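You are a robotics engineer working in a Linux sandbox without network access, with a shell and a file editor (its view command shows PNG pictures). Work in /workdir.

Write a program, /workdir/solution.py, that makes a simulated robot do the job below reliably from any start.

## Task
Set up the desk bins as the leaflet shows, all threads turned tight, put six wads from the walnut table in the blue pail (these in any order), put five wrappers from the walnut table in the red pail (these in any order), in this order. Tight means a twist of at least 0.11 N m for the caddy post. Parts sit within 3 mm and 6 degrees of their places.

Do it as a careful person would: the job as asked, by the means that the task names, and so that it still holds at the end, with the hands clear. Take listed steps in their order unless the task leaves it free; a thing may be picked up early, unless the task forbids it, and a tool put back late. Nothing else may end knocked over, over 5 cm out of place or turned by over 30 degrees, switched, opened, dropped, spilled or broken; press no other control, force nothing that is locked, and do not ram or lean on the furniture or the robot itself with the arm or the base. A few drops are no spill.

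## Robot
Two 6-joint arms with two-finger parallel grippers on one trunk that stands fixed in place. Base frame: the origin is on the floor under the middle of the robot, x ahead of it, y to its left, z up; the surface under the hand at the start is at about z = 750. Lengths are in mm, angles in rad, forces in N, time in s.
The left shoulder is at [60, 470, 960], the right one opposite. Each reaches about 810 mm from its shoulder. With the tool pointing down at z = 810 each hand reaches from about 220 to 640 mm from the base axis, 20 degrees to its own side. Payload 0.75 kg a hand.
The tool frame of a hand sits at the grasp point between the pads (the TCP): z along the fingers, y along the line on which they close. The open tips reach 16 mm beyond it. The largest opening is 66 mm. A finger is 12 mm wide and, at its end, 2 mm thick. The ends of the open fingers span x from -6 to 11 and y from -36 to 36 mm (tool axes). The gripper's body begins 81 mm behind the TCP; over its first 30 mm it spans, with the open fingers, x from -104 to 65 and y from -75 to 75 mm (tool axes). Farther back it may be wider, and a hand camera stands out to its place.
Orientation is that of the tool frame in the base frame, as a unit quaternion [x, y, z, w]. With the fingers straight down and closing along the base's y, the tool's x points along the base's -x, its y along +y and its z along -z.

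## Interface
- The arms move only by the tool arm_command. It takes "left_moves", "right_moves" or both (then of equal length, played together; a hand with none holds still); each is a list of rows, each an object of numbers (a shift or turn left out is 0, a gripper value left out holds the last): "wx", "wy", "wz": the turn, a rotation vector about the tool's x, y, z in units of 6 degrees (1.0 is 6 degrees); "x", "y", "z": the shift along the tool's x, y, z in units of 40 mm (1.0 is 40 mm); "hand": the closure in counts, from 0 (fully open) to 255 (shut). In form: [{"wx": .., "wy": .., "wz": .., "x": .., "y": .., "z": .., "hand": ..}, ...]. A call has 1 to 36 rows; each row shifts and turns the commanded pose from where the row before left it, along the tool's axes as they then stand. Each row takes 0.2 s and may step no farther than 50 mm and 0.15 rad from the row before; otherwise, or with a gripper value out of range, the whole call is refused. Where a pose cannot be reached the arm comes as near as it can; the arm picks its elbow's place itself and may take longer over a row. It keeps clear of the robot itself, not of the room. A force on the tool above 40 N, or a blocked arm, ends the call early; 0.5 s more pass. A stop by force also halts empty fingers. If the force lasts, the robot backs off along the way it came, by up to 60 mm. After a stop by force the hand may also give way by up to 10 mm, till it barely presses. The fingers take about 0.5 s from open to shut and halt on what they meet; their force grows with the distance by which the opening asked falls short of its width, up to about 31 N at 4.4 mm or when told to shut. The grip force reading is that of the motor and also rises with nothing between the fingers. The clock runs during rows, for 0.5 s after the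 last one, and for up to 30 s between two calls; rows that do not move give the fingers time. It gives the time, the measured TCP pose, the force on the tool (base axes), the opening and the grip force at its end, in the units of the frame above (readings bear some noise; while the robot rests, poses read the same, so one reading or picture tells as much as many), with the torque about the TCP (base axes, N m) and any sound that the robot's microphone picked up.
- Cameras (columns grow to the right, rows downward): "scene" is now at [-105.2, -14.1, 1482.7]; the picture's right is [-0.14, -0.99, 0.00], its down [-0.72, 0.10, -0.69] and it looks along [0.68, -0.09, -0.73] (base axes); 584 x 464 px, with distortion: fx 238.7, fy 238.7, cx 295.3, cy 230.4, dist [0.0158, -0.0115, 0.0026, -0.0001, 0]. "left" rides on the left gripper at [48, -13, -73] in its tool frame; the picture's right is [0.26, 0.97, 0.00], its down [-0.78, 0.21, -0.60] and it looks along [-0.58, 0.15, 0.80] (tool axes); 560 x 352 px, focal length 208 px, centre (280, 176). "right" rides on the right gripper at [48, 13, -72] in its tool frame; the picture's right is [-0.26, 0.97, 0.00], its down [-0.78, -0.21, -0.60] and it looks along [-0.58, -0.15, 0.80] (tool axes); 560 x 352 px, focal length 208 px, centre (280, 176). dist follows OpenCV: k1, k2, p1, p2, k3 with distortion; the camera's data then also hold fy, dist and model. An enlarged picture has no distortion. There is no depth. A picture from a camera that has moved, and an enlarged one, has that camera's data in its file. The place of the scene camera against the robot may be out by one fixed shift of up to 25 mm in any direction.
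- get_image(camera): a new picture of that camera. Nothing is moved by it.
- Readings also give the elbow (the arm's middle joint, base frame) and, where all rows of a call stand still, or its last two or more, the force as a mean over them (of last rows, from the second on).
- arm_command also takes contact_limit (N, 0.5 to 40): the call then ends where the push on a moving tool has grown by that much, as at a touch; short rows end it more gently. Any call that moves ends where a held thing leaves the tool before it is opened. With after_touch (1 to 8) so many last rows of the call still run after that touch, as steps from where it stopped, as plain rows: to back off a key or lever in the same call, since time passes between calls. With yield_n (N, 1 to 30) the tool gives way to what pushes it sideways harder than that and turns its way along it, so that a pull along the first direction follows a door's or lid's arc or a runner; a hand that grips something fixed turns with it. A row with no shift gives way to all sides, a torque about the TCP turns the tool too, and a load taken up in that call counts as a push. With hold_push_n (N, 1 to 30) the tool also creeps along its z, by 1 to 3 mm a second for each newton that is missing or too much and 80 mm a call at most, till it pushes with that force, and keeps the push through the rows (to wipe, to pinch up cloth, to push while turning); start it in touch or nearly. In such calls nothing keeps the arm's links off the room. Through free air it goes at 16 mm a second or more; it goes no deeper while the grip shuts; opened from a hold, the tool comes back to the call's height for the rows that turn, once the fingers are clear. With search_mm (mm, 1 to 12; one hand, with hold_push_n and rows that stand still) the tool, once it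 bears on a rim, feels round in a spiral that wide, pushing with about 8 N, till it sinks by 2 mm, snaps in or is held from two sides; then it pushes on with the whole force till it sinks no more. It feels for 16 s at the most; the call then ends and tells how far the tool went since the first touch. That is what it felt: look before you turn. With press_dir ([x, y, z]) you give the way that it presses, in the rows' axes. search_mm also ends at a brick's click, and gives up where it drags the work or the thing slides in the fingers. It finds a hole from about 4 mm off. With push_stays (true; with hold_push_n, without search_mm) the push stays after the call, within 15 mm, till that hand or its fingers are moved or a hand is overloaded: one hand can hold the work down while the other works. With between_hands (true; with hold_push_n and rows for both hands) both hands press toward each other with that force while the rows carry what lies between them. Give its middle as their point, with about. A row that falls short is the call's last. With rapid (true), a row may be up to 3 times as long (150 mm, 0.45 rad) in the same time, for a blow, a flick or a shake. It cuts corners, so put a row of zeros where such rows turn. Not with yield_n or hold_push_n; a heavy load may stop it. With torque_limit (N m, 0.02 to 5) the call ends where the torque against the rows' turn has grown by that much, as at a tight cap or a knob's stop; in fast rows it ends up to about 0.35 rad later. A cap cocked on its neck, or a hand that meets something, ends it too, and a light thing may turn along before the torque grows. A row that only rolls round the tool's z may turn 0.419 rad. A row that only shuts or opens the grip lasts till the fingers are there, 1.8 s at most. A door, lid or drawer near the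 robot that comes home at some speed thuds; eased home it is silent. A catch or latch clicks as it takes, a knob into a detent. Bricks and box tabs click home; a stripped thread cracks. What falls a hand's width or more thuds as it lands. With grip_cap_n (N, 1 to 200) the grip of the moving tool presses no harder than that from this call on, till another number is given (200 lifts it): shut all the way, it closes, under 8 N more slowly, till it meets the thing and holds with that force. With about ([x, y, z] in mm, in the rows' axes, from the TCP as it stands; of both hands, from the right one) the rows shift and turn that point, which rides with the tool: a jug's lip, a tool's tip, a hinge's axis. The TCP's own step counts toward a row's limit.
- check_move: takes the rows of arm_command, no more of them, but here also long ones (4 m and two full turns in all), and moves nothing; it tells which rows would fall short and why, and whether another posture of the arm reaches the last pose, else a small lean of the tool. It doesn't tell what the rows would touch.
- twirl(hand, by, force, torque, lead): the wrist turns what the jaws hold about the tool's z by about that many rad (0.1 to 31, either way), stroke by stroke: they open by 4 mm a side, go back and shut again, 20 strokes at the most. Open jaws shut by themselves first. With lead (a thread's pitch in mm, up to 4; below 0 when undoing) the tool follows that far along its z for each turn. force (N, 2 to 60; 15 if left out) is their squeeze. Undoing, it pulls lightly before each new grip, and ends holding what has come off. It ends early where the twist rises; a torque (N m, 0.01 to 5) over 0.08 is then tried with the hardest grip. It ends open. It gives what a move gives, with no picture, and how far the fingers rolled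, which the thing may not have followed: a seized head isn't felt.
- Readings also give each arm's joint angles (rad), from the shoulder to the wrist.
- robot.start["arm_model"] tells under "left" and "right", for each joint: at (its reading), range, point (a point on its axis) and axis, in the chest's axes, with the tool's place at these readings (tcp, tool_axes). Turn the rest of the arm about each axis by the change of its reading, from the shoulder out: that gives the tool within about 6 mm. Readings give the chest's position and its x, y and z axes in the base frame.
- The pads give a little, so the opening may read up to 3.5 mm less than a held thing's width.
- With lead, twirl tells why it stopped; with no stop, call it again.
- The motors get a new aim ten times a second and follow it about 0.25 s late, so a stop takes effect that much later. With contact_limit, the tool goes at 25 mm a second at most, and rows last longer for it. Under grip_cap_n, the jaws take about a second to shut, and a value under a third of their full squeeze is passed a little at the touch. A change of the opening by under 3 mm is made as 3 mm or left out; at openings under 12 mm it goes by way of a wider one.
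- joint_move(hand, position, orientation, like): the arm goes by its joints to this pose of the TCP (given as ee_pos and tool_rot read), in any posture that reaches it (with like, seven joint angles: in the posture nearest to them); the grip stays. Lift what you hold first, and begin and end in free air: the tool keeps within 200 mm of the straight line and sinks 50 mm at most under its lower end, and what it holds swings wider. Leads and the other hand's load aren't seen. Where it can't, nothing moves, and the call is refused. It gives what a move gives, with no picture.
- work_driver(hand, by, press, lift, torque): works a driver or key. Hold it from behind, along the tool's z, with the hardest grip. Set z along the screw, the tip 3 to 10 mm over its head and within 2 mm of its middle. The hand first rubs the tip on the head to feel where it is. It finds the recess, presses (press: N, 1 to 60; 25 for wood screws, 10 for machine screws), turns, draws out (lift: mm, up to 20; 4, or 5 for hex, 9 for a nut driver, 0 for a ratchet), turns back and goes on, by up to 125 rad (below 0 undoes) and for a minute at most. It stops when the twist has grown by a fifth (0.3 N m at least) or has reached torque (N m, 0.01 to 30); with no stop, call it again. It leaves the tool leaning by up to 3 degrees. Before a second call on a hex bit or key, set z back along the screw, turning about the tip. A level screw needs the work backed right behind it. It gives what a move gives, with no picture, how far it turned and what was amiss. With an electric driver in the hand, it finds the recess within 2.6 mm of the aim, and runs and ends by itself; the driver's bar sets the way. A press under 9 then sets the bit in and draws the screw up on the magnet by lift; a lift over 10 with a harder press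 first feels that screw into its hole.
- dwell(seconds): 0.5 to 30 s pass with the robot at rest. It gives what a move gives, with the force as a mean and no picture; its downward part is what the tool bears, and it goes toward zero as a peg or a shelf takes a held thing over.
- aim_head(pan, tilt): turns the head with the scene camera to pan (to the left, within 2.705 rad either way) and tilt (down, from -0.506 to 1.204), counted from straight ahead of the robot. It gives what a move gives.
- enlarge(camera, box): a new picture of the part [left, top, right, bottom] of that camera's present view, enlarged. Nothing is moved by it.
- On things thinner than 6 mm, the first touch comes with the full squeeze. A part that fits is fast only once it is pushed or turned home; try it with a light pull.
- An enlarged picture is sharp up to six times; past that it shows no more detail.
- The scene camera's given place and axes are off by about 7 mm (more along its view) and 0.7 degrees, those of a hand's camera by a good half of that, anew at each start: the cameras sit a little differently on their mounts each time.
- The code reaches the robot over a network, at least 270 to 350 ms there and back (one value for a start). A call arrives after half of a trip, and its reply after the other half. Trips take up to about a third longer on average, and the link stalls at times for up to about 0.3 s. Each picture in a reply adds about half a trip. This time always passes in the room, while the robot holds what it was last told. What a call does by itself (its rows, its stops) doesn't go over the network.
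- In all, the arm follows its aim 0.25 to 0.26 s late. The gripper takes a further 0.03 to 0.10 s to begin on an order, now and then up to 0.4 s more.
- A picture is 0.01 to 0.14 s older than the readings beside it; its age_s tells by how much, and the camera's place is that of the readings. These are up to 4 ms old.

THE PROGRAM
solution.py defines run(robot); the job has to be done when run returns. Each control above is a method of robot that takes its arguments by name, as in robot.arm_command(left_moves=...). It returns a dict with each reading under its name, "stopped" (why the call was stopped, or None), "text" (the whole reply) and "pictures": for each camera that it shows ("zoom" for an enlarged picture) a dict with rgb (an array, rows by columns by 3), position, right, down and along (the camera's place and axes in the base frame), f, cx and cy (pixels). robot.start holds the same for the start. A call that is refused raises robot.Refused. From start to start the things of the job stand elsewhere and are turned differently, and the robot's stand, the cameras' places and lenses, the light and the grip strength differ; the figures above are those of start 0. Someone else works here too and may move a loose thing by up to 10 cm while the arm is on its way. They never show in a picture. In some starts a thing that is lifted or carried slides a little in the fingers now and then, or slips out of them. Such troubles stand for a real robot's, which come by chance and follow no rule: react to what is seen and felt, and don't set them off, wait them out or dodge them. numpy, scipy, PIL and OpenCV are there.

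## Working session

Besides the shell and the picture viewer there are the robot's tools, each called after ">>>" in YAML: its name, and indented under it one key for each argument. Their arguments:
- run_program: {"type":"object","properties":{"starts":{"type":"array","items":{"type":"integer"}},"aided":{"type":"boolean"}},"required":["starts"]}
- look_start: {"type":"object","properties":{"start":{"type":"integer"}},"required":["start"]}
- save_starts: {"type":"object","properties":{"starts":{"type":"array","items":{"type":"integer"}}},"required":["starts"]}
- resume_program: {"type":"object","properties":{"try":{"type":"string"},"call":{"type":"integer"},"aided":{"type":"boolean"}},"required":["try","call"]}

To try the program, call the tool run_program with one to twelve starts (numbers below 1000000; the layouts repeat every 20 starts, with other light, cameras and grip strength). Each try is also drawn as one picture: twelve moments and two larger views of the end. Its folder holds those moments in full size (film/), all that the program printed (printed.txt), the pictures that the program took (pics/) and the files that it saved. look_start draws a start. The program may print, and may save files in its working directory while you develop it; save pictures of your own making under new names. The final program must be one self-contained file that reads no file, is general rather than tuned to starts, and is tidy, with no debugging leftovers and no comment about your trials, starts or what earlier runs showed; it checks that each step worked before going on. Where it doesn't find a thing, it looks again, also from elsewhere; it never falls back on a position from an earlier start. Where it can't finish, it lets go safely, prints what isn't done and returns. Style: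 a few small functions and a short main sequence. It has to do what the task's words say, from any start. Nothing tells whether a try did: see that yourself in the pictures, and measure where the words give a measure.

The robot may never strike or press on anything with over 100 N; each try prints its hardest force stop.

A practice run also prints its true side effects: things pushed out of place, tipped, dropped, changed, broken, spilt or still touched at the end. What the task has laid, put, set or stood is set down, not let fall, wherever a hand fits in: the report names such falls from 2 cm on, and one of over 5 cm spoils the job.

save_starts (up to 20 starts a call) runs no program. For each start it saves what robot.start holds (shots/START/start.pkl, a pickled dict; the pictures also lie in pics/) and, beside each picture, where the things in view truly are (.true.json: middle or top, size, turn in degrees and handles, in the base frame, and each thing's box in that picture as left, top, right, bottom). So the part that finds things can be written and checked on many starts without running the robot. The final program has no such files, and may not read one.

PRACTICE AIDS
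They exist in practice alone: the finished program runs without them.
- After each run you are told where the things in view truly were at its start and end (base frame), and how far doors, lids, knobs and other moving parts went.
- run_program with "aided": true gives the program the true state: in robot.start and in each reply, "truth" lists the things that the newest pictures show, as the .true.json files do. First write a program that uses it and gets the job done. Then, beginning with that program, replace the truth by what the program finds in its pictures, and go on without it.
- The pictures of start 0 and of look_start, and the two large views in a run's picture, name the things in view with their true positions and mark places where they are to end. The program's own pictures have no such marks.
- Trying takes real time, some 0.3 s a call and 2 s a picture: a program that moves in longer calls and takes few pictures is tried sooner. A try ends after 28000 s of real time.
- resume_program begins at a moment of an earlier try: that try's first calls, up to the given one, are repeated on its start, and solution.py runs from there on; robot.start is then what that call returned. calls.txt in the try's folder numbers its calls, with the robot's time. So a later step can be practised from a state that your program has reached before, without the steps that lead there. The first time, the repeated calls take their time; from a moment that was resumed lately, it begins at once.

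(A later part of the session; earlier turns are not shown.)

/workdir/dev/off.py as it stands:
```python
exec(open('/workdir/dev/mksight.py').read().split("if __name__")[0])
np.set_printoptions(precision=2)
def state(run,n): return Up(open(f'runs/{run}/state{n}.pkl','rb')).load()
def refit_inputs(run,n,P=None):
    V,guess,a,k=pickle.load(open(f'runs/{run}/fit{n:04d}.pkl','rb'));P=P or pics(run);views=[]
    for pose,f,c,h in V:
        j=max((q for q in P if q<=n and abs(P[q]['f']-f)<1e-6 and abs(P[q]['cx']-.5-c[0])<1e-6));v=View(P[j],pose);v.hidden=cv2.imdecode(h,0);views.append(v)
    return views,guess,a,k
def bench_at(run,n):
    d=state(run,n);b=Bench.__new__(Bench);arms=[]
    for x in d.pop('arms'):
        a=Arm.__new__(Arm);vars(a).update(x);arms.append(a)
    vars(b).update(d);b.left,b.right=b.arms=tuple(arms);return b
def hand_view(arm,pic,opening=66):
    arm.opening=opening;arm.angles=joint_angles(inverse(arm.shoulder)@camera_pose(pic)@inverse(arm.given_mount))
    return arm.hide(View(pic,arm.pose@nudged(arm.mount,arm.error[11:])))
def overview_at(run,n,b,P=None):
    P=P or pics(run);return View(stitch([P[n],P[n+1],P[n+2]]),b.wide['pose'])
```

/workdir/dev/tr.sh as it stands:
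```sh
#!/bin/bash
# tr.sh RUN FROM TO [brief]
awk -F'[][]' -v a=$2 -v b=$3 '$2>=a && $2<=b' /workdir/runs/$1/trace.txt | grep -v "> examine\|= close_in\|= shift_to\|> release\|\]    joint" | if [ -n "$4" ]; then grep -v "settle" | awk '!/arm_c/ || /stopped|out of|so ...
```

```bash
cd /workdir && grep "stopped" runs/079_start103/trace.txt | grep -v "left the tool" | awk -F'[][]' '$2>980' | cut -c1-220 | head -12; W=190 dev/tr.sh 079_start103 989 1060 b | grep -v "trim\|weigh\|fit caddy\|checkpoint" | head -40; W=520 dev/pic.py 079_start103:908,985 2; grep enlarge runs/079_start103/calls.txt | awk '$1>990 && $1<1030' | tr '\n' ' '
```

```text
[1025]    arm_c r n=9  p=[ 262.9 -335.2  766.6] F=[-0.2 -1.1  8.9] w=17.9 T=-0.04 t=1794.2 stopped in row 4 (right hand): the force on the tool passed its limit at 54 N (the readings are from after the stop); the command
[1042]    arm_c r n=8  p=[ 272.2 -331.6  766. ] F=[-1.5  0.5  8.2] w=18.7 T=0.03 t=1820.7 stopped in row 4 (right hand): the force on the tool passed its limit at 54 N (the readings are from after the stop); the commande
[1093]    arm_c r n=8  p=[ 286.7 -336.2  766.7] F=[-0.6 -0.3  7.9] w=18.7 T=0.01 t=1911.8 stopped in row 4 (right hand): the force on the tool passed its limit at 55 N (the readings are from after the stop); the commande
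[1110]    arm_c r n=7  p=[ 314.6 -334.5  766.5] F=[-2.4 -1.   9.1] w=18.2 T=0.02 t=1941.1 stopped in row 5 (right hand): the force on the tool passed its limit at 47 N (the readings are from after the stop); the commande
[1132]    arm_c r n=9  p=[ 307.3 -331.3  766.6] F=[-0.8 -2.2  8.7] w=17.4 T=0.01 t=1973.1 stopped in row 5 (right hand): the force on the tool passed its limit at 49 N (the readings are from after the stop); the commande
[1217]    arm_c r n=8  p=[ 313.9 -326.3  766.5] F=[-1.9 -0.9  9.4] w=17.9 T=0.05 t=2118.3 stopped in row 8 (right hand): the force on the tool passed its limit at 50 N (the readings are from after the stop); the commande
[1317]    arm_c r n=9  p=[ 313.8 -315.1  766.3] F=[0.5 1.3 1.3] w=18.5 T=0.05 t=2303.6 stopped in row 7 (right hand): the force on the tool passed its limit at 40 N (the readings are from after the stop); the commanded p
[1351]    arm_c r n=9  p=[ 281.5 -365.8  766.6] F=[-1.4 -0.8  8. ] w=17.9 T=-0.04 t=2365.6 stopped in row 6 (right hand): the force on the tool passed its limit at 40 N (the readings are from after the stop); the command
[1473]    arm_c r n=4 {'contact_limit': 20} p=[ 256.7 -375.1  782.3] F=[-1.8 -1.1  8.8] w=19.2 T=-0.01 t=2568.4 right hand out of reach, approached as far as the arm can: row 4 (row 4: the arm would meet the robot's body
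[1492]    arm_c r n=16  p=[ 332.4 -256.9  766.1] F=[ 0.  -0.3  7. ] w=18.5 T=0.01 t=2599.8 stopped in row 4 (right hand): the force on the tool passed its limit at 52 N (the readings are from after the stop); the command
[1526]    arm_c r n=10  p=[ 309.  -350.2  766.5] F=[2.1 2.5 1.4] w=18.2 T=0.06 t=2655.4 stopped in row 6 (right hand): the force on the tool passed its limit at 40 N (the readings are from after the stop); the commanded 
[1558]    arm_c r n=4 {'contact_limit': 20} p=[ 384.6 -368.9  783.5] F=[-0.4  0.3  6.1] w=18.2 T=0.02 t=2710.1 stopped in row 4 (right hand): the force on the tool changed by as much as was asked; the commanded pose now 
[999] = rake_free wrapper -> True 1.2s
[999] > rake_free wrapper
[1001] = examine right wrapper -> False 0.0s
[1001] > rake right a(6, 4, 4)
[1016] = rake_free wrapper -> True 1.1s
[1016] > rake_free wrapper
[1018] = examine right wrapper -> False 0.0s
[1018] > rake right a(6, 4, 4)
[1025] arm_c r n=9 p=[ 262.9 -335.2 766.6] F=[-0.2 -1.1 8.9] w=17.9 T=-0.04 t=1794.2 stopped in row 4 (right hand): the force on the tool passed its limit at 54 N (the readings are from afte
[1034] = rake_free wrapper -> True 1.1s
[1034] > rake_free wrapper
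[1036] = examine right wrapper -> False 0.0s
[1036] > rake right a(6, 4, 4)
[1042] arm_c r n=8 p=[ 272.2 -331.6 766. ] F=[-1.5 0.5 8.2] w=18.7 T=0.03 t=1820.7 stopped in row 4 (right hand): the force on the tool passed its limit at 54 N (the readings are from after 
[1051] = rake_free wrapper -> True 1.1s
[1051] > rake_free wrapper
[1053] = examine right wrapper -> False 0.0s
[1053] > rake right a(6, 4, 4)
995 1736.7 s enlarge 996 1737.2 s enlarge 997 1737.7 s enlarge 998 1738.4 s enlarge 999 1739.2 s enlarge 1001 1742.9 s enlarge 1012 1765.9 s enlarge 1013 1766.5 s enlarge 1014 1767.0 s enlarge 1015 1767.6 s enlarge 1016 1768.4 s enlarge 1018 1775.1 s enlarge 
```

View /tmp/m.png

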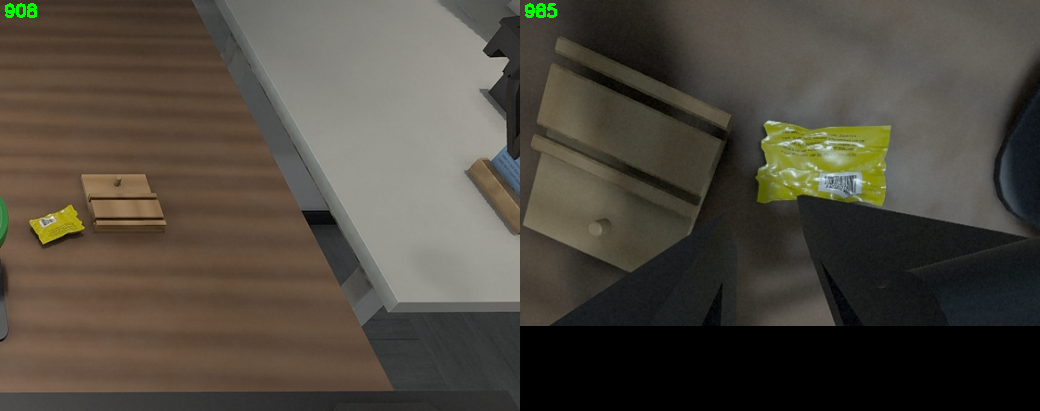

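```bash
cd /workdir && W=170 dev/tr.sh 079_start103 1016 1045 | grep -v "trim\|fit caddy\|checkpoint" | head -40; grep -l "> rake " runs/07[0-9]*/trace.txt | while read f; do echo $f; grep -A9 "> rake " $f | grep "arm_c" | awk '{print}' | sed 's/ \+/ /g' | cut -c1-110 | grep -A2 contact_limit | head -6; done | head -120
```

```text
[1016] = rake_free wrapper -> True 1.1s
[1016] > rake_free wrapper
[1017] arm_c r n=24 p=[ 279.1 -324.5 890.3] F=[1.4 1.8 1. ] w=66.0 T=-0.04 t=1774.8
[1018] = examine right wrapper -> False 0.0s
[1018] > rake right a(6, 4, 4)
[1019] arm_c r n=1 p=[ 279. -323.4 889.9] F=[ 1.2 -0.9 0.1] w=17.9 T=-0.03 t=1778.1
[1020] arm_c r n=36 p=[ 263.3 -334.3 837.9] F=[-1.5 -0.8 -0.3] w=17.9 T=0.02 t=1786.2
[1021] arm_c r n=4 p=[ 262.1 -334.9 834.6] F=[-0.3 -0.5 -0.2] w=17.9 T=0.04 t=1788.0
[1022] arm_c r n=3 p=[ 263.3 -336. 798.3] F=[1. 0.3 2.4] w=17.9 T=0.04 t=1789.5
[1023] arm_c r n=4 {'contact_limit': 20} p=[ 263.5 -335.4 768.6] F=[ 0.5 -0.1 2. ] w=17.9 T=0.06 t=1791.6
[1023] weigh [0.0, 0.0] -> [0.32, 0.64]
[1024] arm_c r n=1 p=[ 262.6 -336. 768.3] F=[ 1.1 -0.2 0.1] w=17.9 T=-0.02 t=1792.7
[1025] arm_c r n=9 p=[ 262.9 -335.2 766.6] F=[-0.2 -1.1 8.9] w=17.9 T=-0.04 t=1794.2 stopped in row 4 (right hand): the force on the tool passed its limit at 54 N (the re
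[1026] arm_c r n=3 p=[ 262.5 -335.5 795.6] F=[-0.1 0.5 -3.5] w=17.9 T=-0.03 t=1795.7
[1027] arm_c r n=1 p=[ 262.9 -335. 796.5] F=[-0.1 0.1 -3. ] w=65.8 T=0.03 t=1797.2
[1028] arm_c r n=18 p=[ 278.5 -520.6 1071.6] F=[ 1. 0.9 -3.3] w=65.8 T=-0.01 t=1801.6
[1034] = rake_free wrapper -> True 1.1s
[1034] > rake_free wrapper
[1035] arm_c r n=8 p=[ 321.6 -340.7 868.2] F=[0.4 1.2 1.5] w=65.8 T=0.07 t=1808.7
[1036] = examine right wrapper -> False 0.0s
[1036] > rake right a(6, 4, 4)
[1037] arm_c r n=1 p=[ 320.6 -339.7 866. ] F=[0.9 0.1 1.5] w=19.0 T=-0.05 t=1811.8
[1038] arm_c r n=9 p=[ 273.4 -332.2 833.4] F=[ 2.8 2. -1.7] w=19.0 T=0.0 t=1814.5
[1039] arm_c r n=3 p=[ 270.3 -334. 799. ] F=[0.6 0.5 1.3] w=19.0 T=0.04 t=1816.0
[1040] arm_c r n=5 {'contact_limit': 20} p=[ 270.9 -333.6 768. ] F=[0.2 0.5 2.2] w=19.0 T=-0.04 t=1818.0
[1040] weigh [0.0, 0.0] -> [0.41, 0.08]
[1041] arm_c r n=1 p=[ 270.8 -333.7 767.6] F=[-1.2 -0.9 0.8] w=19.0 T=-0.02 t=1819.1
[1042] arm_c r n=8 p=[ 272.2 -331.6 766. ] F=[-1.5 0.5 8.2] w=18.7 T=0.03 t=1820.7 stopped in row 4 (right hand): the force on the tool passed its limit at 54 N (the read
[1043] arm_c r n=3 p=[ 272. -331.3 796.6] F=[ 0.1 -0.3 -3.4] w=19.0 T=0.0 t=1822.1
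[1044] arm_c r n=1 p=[ 273.1 -330.8 798. ] F=[ 0.8 1.1 -1.9] w=65.8 T=0.01 t=1823.6
[1045] arm_c r n=10 p=[ 280.1 -521.1 1074.3] F=[-0.6 0.4 -2.5] w=65.8 T=-0.04 t=1826.5
runs/070_start67/trace.txt
[947] arm_c r n=4 {'contact_limit': 15} p=[ 710.4 -326.6 786.4] F=[-6.6 -1.1 10.1] w=18.9 T=-0.05 t=1592.2
[948] arm_c r n=10 p=[ 639.4 -338.7 783.6] F=[6.4 1. 6.7] w=18.9 T=0.01 t=1595.2
runs/070_start75/trace.txt
[182] arm_c r n=5 {'contact_limit': 15} p=[540.6 -35.5 770. ] F=[-0.6 -1.1 5.3] w=18.0 T=0.0 t=342.0
[183] arm_c r n=15 p=[ 402.1 -114.9 766. ] F=[ 5.9 5.4 -0.9] w=18.0 T=-0.03 t=345.8
[184] arm_c r n=3 p=[ 399. -116. 792.9] F=[ 0.7 0.9 -3.9] w=18.0 T=0.01 t=347.3
runs/070_start77/trace.txt
[754] arm_c l n=4 {'contact_limit': 15} p=[679. 115.1 780.7] F=[ 7.1 -3.3 1.3] w=18.2 T=0.02 t=1354.1 stopped 
[755] arm_c l n=14 p=[555.2 184.9 765.7] F=[ 4.1 -0.6 -1. ] w=18.2 T=0.0 t=1357.8
[756] arm_c l n=3 p=[554.8 184.5 790.6] F=[ 1.5 -0.7 -3.4] w=18.2 T=-0.02 t=1359.3
--
[768] arm_c l n=5 {'contact_limit': 15} p=[693.8 140.2 763.6] F=[-6.4 3.1 3.3] w=17.8 T=0.05 t=1382.5
[769] arm_c l n=23 p=[464.1 232.5 765.8] F=[ 4.7 -3.1 -1.9] w=17.8 T=0.06 t=1388.0
runs/070_start79/trace.txt
[807] arm_c r n=5 {'contact_limit': 15} p=[ 675.9 -138.2 762.1] F=[-9.1 -4.3 2.8] w=18.0 T=-0.05 t=1421.3
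[808] arm_c r n=13 p=[ 592. -220.5 765.7] F=[ 9. 5.1 -0.5] w=18.0 T=-0.01 t=1424.7
runs/070_start82/trace.txt
runs/071_start69/trace.txt
[833] arm_c r n=5 {'contact_limit': 22} p=[ 676.3 -144. 774.2] F=[-9. -4.2 4.3] w=18.7 T=0.02 t=1453.8
[834] arm_c r n=11 p=[ 589.9 -206.8 768.4] F=[ 6.1 2.9 -2.6] w=18.7 T=-0.01 t=1456.8
[835] arm_c r n=3 p=[ 588.5 -207.6 793.6] F=[ 0.9 0.6 -1.5] w=18.7 T=-0.02 t=1458.2
runs/071_start77/trace.txt
[733] arm_c l n=5 {'contact_limit': 22} p=[678.9 105.6 777.3] F=[-6.3 3.6 9.2] w=18.2 T=0.05 t=1337.3
[734] arm_c l n=15 p=[575.4 216.9 774.8] F=[ 6.1 -3.8 -3.5] w=18.2 T=-0.02 t=1341.2
[735] arm_c l n=3 p=[576.9 215.9 805.8] F=[ 1.4 -1.1 -2.2] w=18.2 T=0.03 t=1342.7
runs/071_start84/trace.txt
runs/071_start85/trace.txt
[824] arm_c l n=5 {'contact_limit': 22} p=[671.8 199. 766.7] F=[-6.3 2.8 1.6] w=18.7 T=0.04 t=1402.3
[825] arm_c l n=9 p=[607.4 263.3 765.8] F=[ 3.5 -1.5 -3.1] w=18.7 T=0.0 t=1405.0
[826] arm_c l n=3 p=[606.4 264.4 791.7] F=[ 1.1 -0.1 -3. ] w=18.7 T=0.03 t=1406.4
--
[858] arm_c r n=5 {'contact_limit': 22} p=[ 723.7 -201.1 767.3] F=[-9.9 -3.7 6. ] w=18.3 T=0.07 t=1469.2
[859] arm_c r n=22 p=[ 613.9 -392.7 766.6] F=[ 9.9 2.6 -0.2] w=18.3 T=-0.01 t=1474.4
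runs/071_start87/trace.txt
[934] arm_c r n=4 {'contact_limit': 22} p=[ 441.9 -431.9 767.7] F=[ 1. -0.2 2.2] w=18.2 T=-0.07 t=1600.9
[935] arm_c r n=10 p=[ 418.1 -343. 767.3] F=[-3.5 -1.1 2.2] w=18.2 T=0.01 t=1603.7
[936] arm_c r n=3 p=[ 419.1 -343.2 800.1] F=[-0.2 -0.1 -2.4] w=18.2 T=-0.07 t=1605.2
--
[1014] arm_c r n=5 {'contact_limit': 22} p=[ 339.8 -234.4 766.3] F=[-6.8 -5.8 14.3] w=17.5 T=0.04 t=1741.9
[1015] arm_c r n=10 p=[ 340.5 -234.1 766.5] F=[-1.2 0. 9.3] w=17.5 T=0.03 t=1743.6 stopped in row 5 (right han
runs/072_start87/trace.txt
[963] arm_c r n=5 {'contact_limit': 20} p=[ 709.2 -329. 786.8] F=[-8.2 -2.4 10.1] w=18.6 T=-0.05 t=1652.6
[964] arm_c r n=1 p=[ 709.6 -329. 787. ] F=[-0.4 0. 5.8] w=18.6 T=-0.01 t=1653.7
[965] arm_c r n=8 p=[ 629.4 -336.3 784.5] F=[4.8 0.2 4.7] w=19.0 T=0.07 t=1656.1
runs/072_start89/trace.txt
[840] arm_c r n=5 {'contact_limit': 20} p=[ 666.1 -137.1 773.1] F=[-6.6 -3.8 1.8] w=18.0 T=0.0 t=1478.2
[841] arm_c r n=1 p=[ 666.4 -136.7 771.3] F=[-8.4 -5.2 2.5] w=18.0 T=-0.02 t=1479.2
runs/072_start95/trace.txt
[865] arm_c r n=5 {'contact_limit': 20} p=[ 472.2 -106.3 768.9] F=[-1.7 -0.1 4.6] w=18.5 T=0.1 t=1566.9
[866] arm_c r n=1 p=[ 472.5 -106.2 768.9] F=[1.3 0.7 4.9] w=19.2 T=0.1 t=1568.0
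[867] arm_c r n=9 p=[ 514.5 -156.1 768.8] F=[-6.6 1.1 3.5] w=18.2 T=-0.05 t=1570.7
runs/072_start96/trace.txt
runs/072_start98/trace.txt
[1058] arm_c r n=5 {'contact_limit': 20} p=[ 689.6 -186.1 771.1] F=[0.2 0.7 2.8] w=18.0 T=-0.09 t=1987.4
[1059] arm_c r n=1 p=[ 690. -186.2 771. ] F=[-5.8 -3.1 3.1] w=18.0 T=0.01 t=1988.4
[1060] arm_c r n=13 p=[ 587.5 -283. 766.9] F=[ 4.8 2.1 -0.3] w=18.0 T=-0.1 t=1991.8
runs/076_start98/trace.txt
[869] arm_c r n=5 {'contact_limit': 20} p=[ 688. -192.9 764.7] F=[-5.1 -2.9 3.4] w=18.0 T=-0.07 t=1462.7
[870] arm_c r n=1 p=[ 689.1 -191.9 764.8] F=[-1.3 -1.2 0.6] w=18.0 T=-0.05 t=1463.7
[871] arm_c r n=12 p=[ 591.1 -261.6 766.6] F=[7.4 3.7 0.9] w=17.7 T=-0.03 t=1466.9
runs/077_start89/trace.txt
[816] arm_c r n=5 {'contact_limit': 20} p=[ 678. -145.7 777.3] F=[-2. -1.4 1.5] w=18.0 T=0.0 t=1408.8
[817] arm_c r n=1 p=[ 678. -145.7 776.8] F=[2.9 1.5 0.8] w=18.0 T=0.01 t=1409.8
[818] arm_c r n=10 p=[ 596.3 -206.1 768.8] F=[8.1 4.6 2.9] w=18.0 T=-0.03 t=1412.7
runs/079_start100/trace.txt
[844] arm_c r n=5 {'contact_limit': 20} p=[ 715.5 -204.6 768.3] F=[-3.5 -1. 1.6] w=18.5 T=0.02 t=1456.2
[845] arm_c r n=1 p=[ 715.5 -204.8 767.5] F=[-4.1 -1.3 2.4] w=18.5 T=-0.02 t=1457.2
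[846] arm_c r n=12 p=[ 606.3 -263.2 766.5] F=[9.1 4.2 2.4] w=18.5 T=-0.05 t=1460.5
runs/079_start101/trace.txt
[212] arm_c l n=5 {'contact_limit': 20} p=[528.6 219. 767.2] F=[-1.5 0.6 1.1] w=18.1 T=0.02 t=402.8
[213] arm_c l n=1 p=[528.3 219.2 766.7] F=[0.1 1. 3.7] w=18.1 T=0.04 t=403.9
[214] arm_c l n=22 p=[433.6 51.2 767.4] F=[ 2.1 11.6 5.5] w=17.9 T=0.0 t=409.2
--
[229] arm_c l n=5 {'contact_limit': 20} p=[561.9 110.8 769.2] F=[-3.1 2.6 6.3] w=18.2 T=0.0 t=439.6
[230] arm_c l n=1 p=[562. 110.8 769.2] F=[-1. 1.8 1.8] w=18.2 T=-0.01 t=440.8
runs/079_start103/trace.txt
[988] arm_c r n=4 {'contact_limit': 20} p=[ 465.3 -218.1 767.6] F=[-0.8 0.8 1.5] w=16.1 T=0.0 t=1725.5
[989] arm_c r n=1 p=[ 465.2 -218.4 767.2] F=[ 0.4 -0.1 0.6] w=16.1 T=0.01 t=1726.6
[990] arm_c r n=9 p=[ 375.8 -251.8 766.2] F=[ 5. 3.8 -0.8] w=16.1 T=-0.06 t=1729.3
--
[1005] arm_c r n=5 {'contact_limit': 20} p=[ 358.4 -225.1 770.4] F=[-0.1 0.7 5.7] w=18.5 T=-0.01 t=1753.8
[1006] arm_c r n=1 p=[ 358.1 -225.6 768.7] F=[-1.2 -0.3 -0.5] w=18.5 T=0.04 t=1754.8
runs/079_start105/trace.txt
[844] arm_c l n=5 {'contact_limit': 20} p=[672.5 201.7 767.7] F=[-2.9 0.5 1. ] w=18.9 T=0.02 t=1432.0
[845] arm_c l n=1 p=[672.6 201.8 766.5] F=[-6.4 3.9 2. ] w=18.9 T=0.0 t=1433.0
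[846] arm_c l n=8 p=[608. 261.8 765.8] F=[ 3.3 -0.7 3.2] w=18.9 T=0.0 t=1435.4
--
[879] arm_c r n=5 {'contact_limit': 20} p=[ 716.5 -190.8 767.5] F=[-7. -3.5 3.5] w=18.4 T=-0.03 t=1502.6
[880] arm_c r n=1 p=[ 716.5 -190.7 767.5] F=[-4.3 -2.3 3.1] w=18.4 T=-0.02 t=1503.6
runs/079_start107/trace.txt
[918] arm_c r n=5 {'contact_limit': 20} p=[ 714.7 -325.5 779.2] F=[-3.3 -0.2 5.7] w=19.9 T=0.05 t=1567.0
[919] arm_c r n=1 p=[ 713.8 -325.9 779. ] F=[-4.7 -1.1 2.8] w=19.9 T=0.0 t=1568.2
[920] arm_c r n=8 p=[ 624.2 -335.9 766.9] F=[ 6.1 2.2 -2.6] w=19.5 T=-0.01 t=1570.7
runs/079_start117/trace.txt
[747] arm_c l n=6 {'contact_limit': 20} p=[688.3 111.4 773.1] F=[-5.9 3.5 6. ] w=18.0 T=-0.02 t=1274.8
[748] arm_c l n=1 p=[688.5 111.2 773.2] F=[ 1.6 -1.7 2. ] w=18.0 T=0.0 t=1275.9
[749] arm_c l n=14 p=[557.9 197.3 767.9] F=[ 1.2 -1.4 -2. ] w=18.0 T=-0.04 t=1279.5
runs/079_start99/trace.txt
[815] arm_c r n=5 {'contact_limit': 20} p=[ 684. -136.2 762.9] F=[-5.1 -2.4 2.2] w=18.0 T=-0.02 t=1470.8
[816] arm_c r n=1 p=[ 683.5 -135.8 762.5] F=[-5.3 -2.6 1.2] w=18.0 T=0.0 t=1472.0
[817] arm_c r n=13 p=[ 587. -220.2 765.7] F=[-0.7 -0.2 -0.4] w=18.0 T=-0.01 t=1475.5
```

```bash
cd /workdir && cat dev/mklit.py | head -40; cat dev/tlit.py | head -40
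```

```text
exec(open('/workdir/dev/off.py').read())
import re
D=[]
for d in sys.argv[1:]:
    run=os.path.basename(d);L=[(int(m[1]),m[2],m[3]) for l in open(d+'/trace.txt') for m in [re.match(r'\[(\d+)\] = examine (\w+) (wad|wrapper)',l)] if m]
    S=sorted(int(re.findall(r'state(\d+)',f)[0]) for f in glob.glob(d+'/state*.pkl'))
    if not L or not S: continue
    P=pics(run)
    for c,side,name in L:
        b=bench_at(run,max([s for s in S if s<=c],default=S[0]));v=hand_view(getattr(b,side),P[c]);g=v.at_height(np.array(v.rgb.shape[1::-1])/2,TABLE+10)
        D.append((run,c,name,P[c],v.pose,cv2.imencode('.png',v.hidden)[1],g,{p.name:q for p,q in b.kit().items()}))
pickle.dump(D,open('dev/lit.pkl','wb'));print(len(D))
exec(open('/workdir/dev/off.py').read())
D=pickle.load(open('dev/lit.pkl','rb'));BY={p.name:p for p in NAMES.values()};ims=[]
for run,c,name,pic,pose,h,g,kit in D[int(sys.argv[1]):int(sys.argv[2])]:
    v=View(pic,pose);v.hidden=cv2.imdecode(h,0);m=TableMap(v,g[0]+np.array([-75,75]),g[1]+np.array([-75,75]),{BY[n]:q for n,q in kit.items()})
    im=np.clip(255*(sample(v.rgb,v.project(m.points))[...,::-1]/255)**.6,0,255).astype(np.uint8).copy();im[m.open==0]//=2
    im[cv2.morphologyEx(m.rough.astype(np.uint8),cv2.MORPH_GRADIENT,disc(3))>0]=(0,0,255)
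    for n,p in m.litter():
        q=lambda x:tuple(int(k) for k in((apply(p,x)-m.points[0,0])[1::-1]/m.cell))
        cv2.line(im,q([-30,0,0]),q([30,0,0]),(255,0,0) if n=='wad' else (0,255,0),3);cv2.line(im,q([0,-15,0]),q([0,15,0]),(255,0,0) if n=='wad' else (0,255,0),3)
    im=cv2.resize(im[30:-30,30:-30],(150,150),interpolation=cv2.INTER_AREA);cv2.putText(im,f'{run[9:]}:{c}',(2,12),0,.4,(255,255,255),1);ims.append(im)
grid(ims,9)
```

```bash
cd /workdir && cp -r src /tmp/src_079 && wc -l src/* && cat src/72_raking.py src/85_litter.py
```

```text
   103 src/10_geometry.py
   134 src/20_shapes.py
   311 src/30_vision.py
   271 src/40_arm.py
   141 src/50_bench.py
   219 src/60_routes.py
   345 src/70_handling.py
    60 src/72_raking.py
    84 src/75_caddy.py
   290 src/80_steps.py
    97 src/85_litter.py
    77 src/90_main.py
  2132 total
# ---------------------------------------------------------------- raking litter that the fingers cannot take

RAKE_OPENING, RAKE_LIFT = 18.0, slide(z=30)
BEHIND = ((0, 5, 2), (0, -1, 2), (-20, 0, 2), (20, 0, 2))  # the fingertips' place beside a piece's middle, behind its end and above the table
ON_TOP = ((0, -11, 6), (0, -22, 12))
RAKINGS = [(lean, *touchdown) for touchdowns in (BEHIND, ON_TOP) for lean in (0, 25 * DEG, 42 * DEG) for touchdown in touchdowns]


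def raking_poses(bench, arm, track, least_lean):
    """Tool poses that lead both fingertips abreast along a track, leaning as far as the reach demands; or None."""
    lean = np.maximum(np.interp(distance(track, arm.shoulder), (570, 690, 740), (0, 32 * DEG, 52 * DEG)), least_lean)
    heading, roll = block(np.arange(-75, 76, 15) * DEG if least_lean else (0,), ALL_ROUND).T[..., None]
    tools = slide(*track[:, :3, 3].T) @ spin(Z, arm.bearing(track) + heading) @ DOWN @ spin(Y, -lean) @ spin(Z, roll) @ slide(z=-16)
    angles = arm.angles_for(np.stack([tools, RAKE_LIFT @ tools @ slide(z=-35)], 2))
    free = leeway(angles).min((1, 2)) * (abs(np.diff(angles, axis=1)).max((1, 2, 3)) < 0.8)
    askew = abs(tools[:, 0, :3, Y] @ unit((track[-1] - track[0])[:3, 3])) + 2 * abs(tools[:, 0, Z, Y])
    rows = np.flatnonzero((free > 0) & (askew < 0.7))
    gaps = Room(bench.kit(), bench.leaflet + [3, 0]).clearance(arm, angles[rows], RAKE_OPENING, enough=12)
    gaps = gaps.reshape(-1, 2 * len(track)).min(1)
    merit = np.where(gaps > 4, 1 + gaps / 12 + np.minimum(free[rows], 0.3) - askew[rows], 0)
    return tools[rows[merit.argmax()]] if merit.any() else None


def rake(bench, arm, tools):
    """Sets the fingertips down behind a piece of litter, or on it, and draws it along with them."""
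    park(bench, but=arm)
    arm.grip(RAKE_OPENING)
    travel(bench, arm, arm.angles_for(RAKE_LIFT @ tools[0] @ slide(z=-35)))
    arm.go(RAKE_LIFT @ tools[0])
    arm.go(tools[0], 8, contact_limit=20)
    arm.relax()
    tools = slide(z=max((arm.pose - tools[0])[2, 3] - 4, 0)) @ tools
    arm.follow(arm.angles_for(tools[1:], LOWEST[2]), 12, push=1)
    arm.go(RAKE_LIFT @ arm.pose)
    arm.grip(66)
    look_round(bench)


def rake_free(bench, piece):
    """Rakes a piece of litter to the nearest spot where it can be taken; gives False if there is no way."""
    watcher = hover_over(bench, bench.poses[piece], (190, 270))
    if watcher:
        examine(bench, watcher, piece)
    start, kit = bench.poses[piece], Room(bench.kit(), bench.leaflet)
    spots = free_spots(bench, piece, start[:2, 3] + bench.vary(15, 2))
    spots = spots[in_easy_reach(bench.left, spots, 560) | in_easy_reach(bench.right, spots, 560)]
    ways = spots - start[:2, 3]
    kinds = np.c_[np.arctan2(*ways.T[::-1]) // (8 * DEG), np.linalg.norm(ways, axis=1) // 50]
    tracks = (between(start, on_table(*spot, yaw_of(start)), 6) for spot in spots[np.sort(np.unique(kinds, axis=0, return_index=True)[1])])
    clear = itertools.islice((track for track in tracks if stays_clear(kit, track, circle(piece.radius, 10, count=12))), 50)
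    for (lean, beside, gap, height), track in itertools.product(RAKINGS + bench.vary(1.5, 4) * [0, 1, 1, 0], clear):
        back = unit((track[0] - track[-1])[:3, 3])
        behind = back * (np.linalg.norm(back @ start[:3, :3] * piece.corners.max(0)) + gap) + np.cross(back, [0, 0, beside])
        for arm in sorted(bench.arms, key=lambda arm: distance(arm.shoulder, start)):
            tools = raking_poses(bench, arm, slide(*behind[:2], height) @ track, lean)
            if tools is not None and choose(bench, piece, grips_of(piece), bench.arms, start=track[-1]):
                rake(bench, arm, tools)
                return True
    return False

# ---------------------------------------------------------------- the litter

DEPTHS = np.arange(-45, 46, 5)
SWING = np.outer(np.linspace(25, 0, 18) * DEG, [1, 0, 0, 0, 0, 0])


def way_into(bench, arm, pail, opening):
    """Joint angles that bring the load over the pail, the tool's pose in its mouth, and how deep it can go with this opening.

    The arm swings in from behind the bins and low over the rim, so that the load passes over no other pail.
    """
    mouth, room = seat(bench, pail) @ slide(z=124), bench.room()
    lean, roll = block(np.array([0, 8, 13, 16, 19, 22, 28, 36]) * DEG, ALL_ROUND).T
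    tools = slide(*mouth[:3, 3]) @ spin(Z, arm.bearing(mouth)) @ DOWN @ spin(Y, -lean) @ spin(Z, roll)
    angles = arm.angles_for(tools[:, None] @ slide(z=DEPTHS))
    gaps = room.clearance(arm, angles, opening, load_points(arm), 8).reshape(len(tools), -1)
    steps = ((leeway(angles) > 0.05) & (gaps > 6)).cumprod(1).sum(1)
    swings = arm.angles_for(clear_of_knob(bench, mouth) @ inverse(mouth) @ tools @ slide(z=DEPTHS[0]))[:, None] + arm.sign * SWING
    spare = room.clearance(arm, swings, arm.opening, load_points(arm), 16).reshape(len(tools), -1).min(1)
    clear = (spare > 7) & (leeway(swings).min(1) > 0.02)
    best = np.argmax(np.where(steps > 6, steps + 0.6 * spare * clear - 0.5 * abs(angles[:, 0, 5] - arm.angles[5]), -99))
    if steps[best] <= 6:
        raise Trouble(f'the {arm.side} hand does not reach into the {pail.name}')
    return swings[best] if clear[best] else angles[best, :1], tools[best], DEPTHS[steps[best] - 1]


def put_in_pail(bench, arm, pail):
    """Lowers the load into the pail as far as the fingers have room, and lets go."""
    opening = min(arm.opening + 10, 66)
    way, mouth, depth = way_into(bench, arm, pail, opening)
    park(bench)
    try:
        travel(bench, arm, *way)
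        mouth = check_caddy(bench, arm) @ mouth
        arm.go(mouth @ slide(z=depth), 10)
    except Trouble:
        if arm.load or distance(arm.pose, mouth) > 60:
            raise
        return  # what slips out over the pail falls into it
    arm.grip(opening)
    arm.load = None
    arm.go(mouth @ slide(z=-35))
    arm.grip(66)


def take_nearest(bench, name, grips, arms):
    """Goes for the nearest piece of this kind that the first of the arms can take, or else the second; gives False if there is none."""
    for arm in arms:
        for piece in sorted(bench.litter(name), key=lambda piece: distance(bench.poses[piece], arm.shoulder)):
            choice = choose(bench, piece, grips, [arm])
            if choice:
                take(bench, arm, piece, grips, choice[1])
                return True
    return False


def tackle(bench, name, pail):
    """Takes a known piece of this kind, or rakes one to where it can be taken; gives False if there is none."""
    arms = bench.arms if pail is BLUE_PAIL else bench.arms[::-1]
    return (take_nearest(bench, name, GRIPS[name], arms)
            or bench.failures % 3 < 2 and any(rake_free(bench, piece) for piece in bench.litter(name))
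            or take_nearest(bench, name, ASLANT, arms))


def seek(bench, name, pail, lookouts):
    """Looks for a piece to tackle: with the scene camera, and then with the hands' cameras from the lookouts."""
    look_round(bench)
    for lookout in lookouts:
        if tackle(bench, name, pail):
            return True
        look_down_on(bench, lookout)
    return tackle(bench, name, pail)


def loaded_arm(bench):
    return next((arm for arm in bench.arms if arm.load), None)


def bin_piece(bench, name, pail):
    for _ in range(8):
        if loaded_arm(bench):
            return put_in_pail(bench, loaded_arm(bench), pail)
        if not (tackle(bench, name, pail) or seek(bench, name, pail, LOOKOUTS)):
            raise Trouble(f'no further {name} is to be had')
    raise Trouble(f'the {name} could not be taken')


def bin_strays(bench, name, pail):
    """Looks the table over, also behind the bins, for pieces of this kind that have not stayed in the pail."""
    for _ in range(8):
        if loaded_arm(bench):
            put_in_pail(bench, loaded_arm(bench), pail)
        elif not seek(bench, name, pail, LOOKOUTS[:1]):
            return
    raise Trouble(f'a {name} is still on the table')
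```

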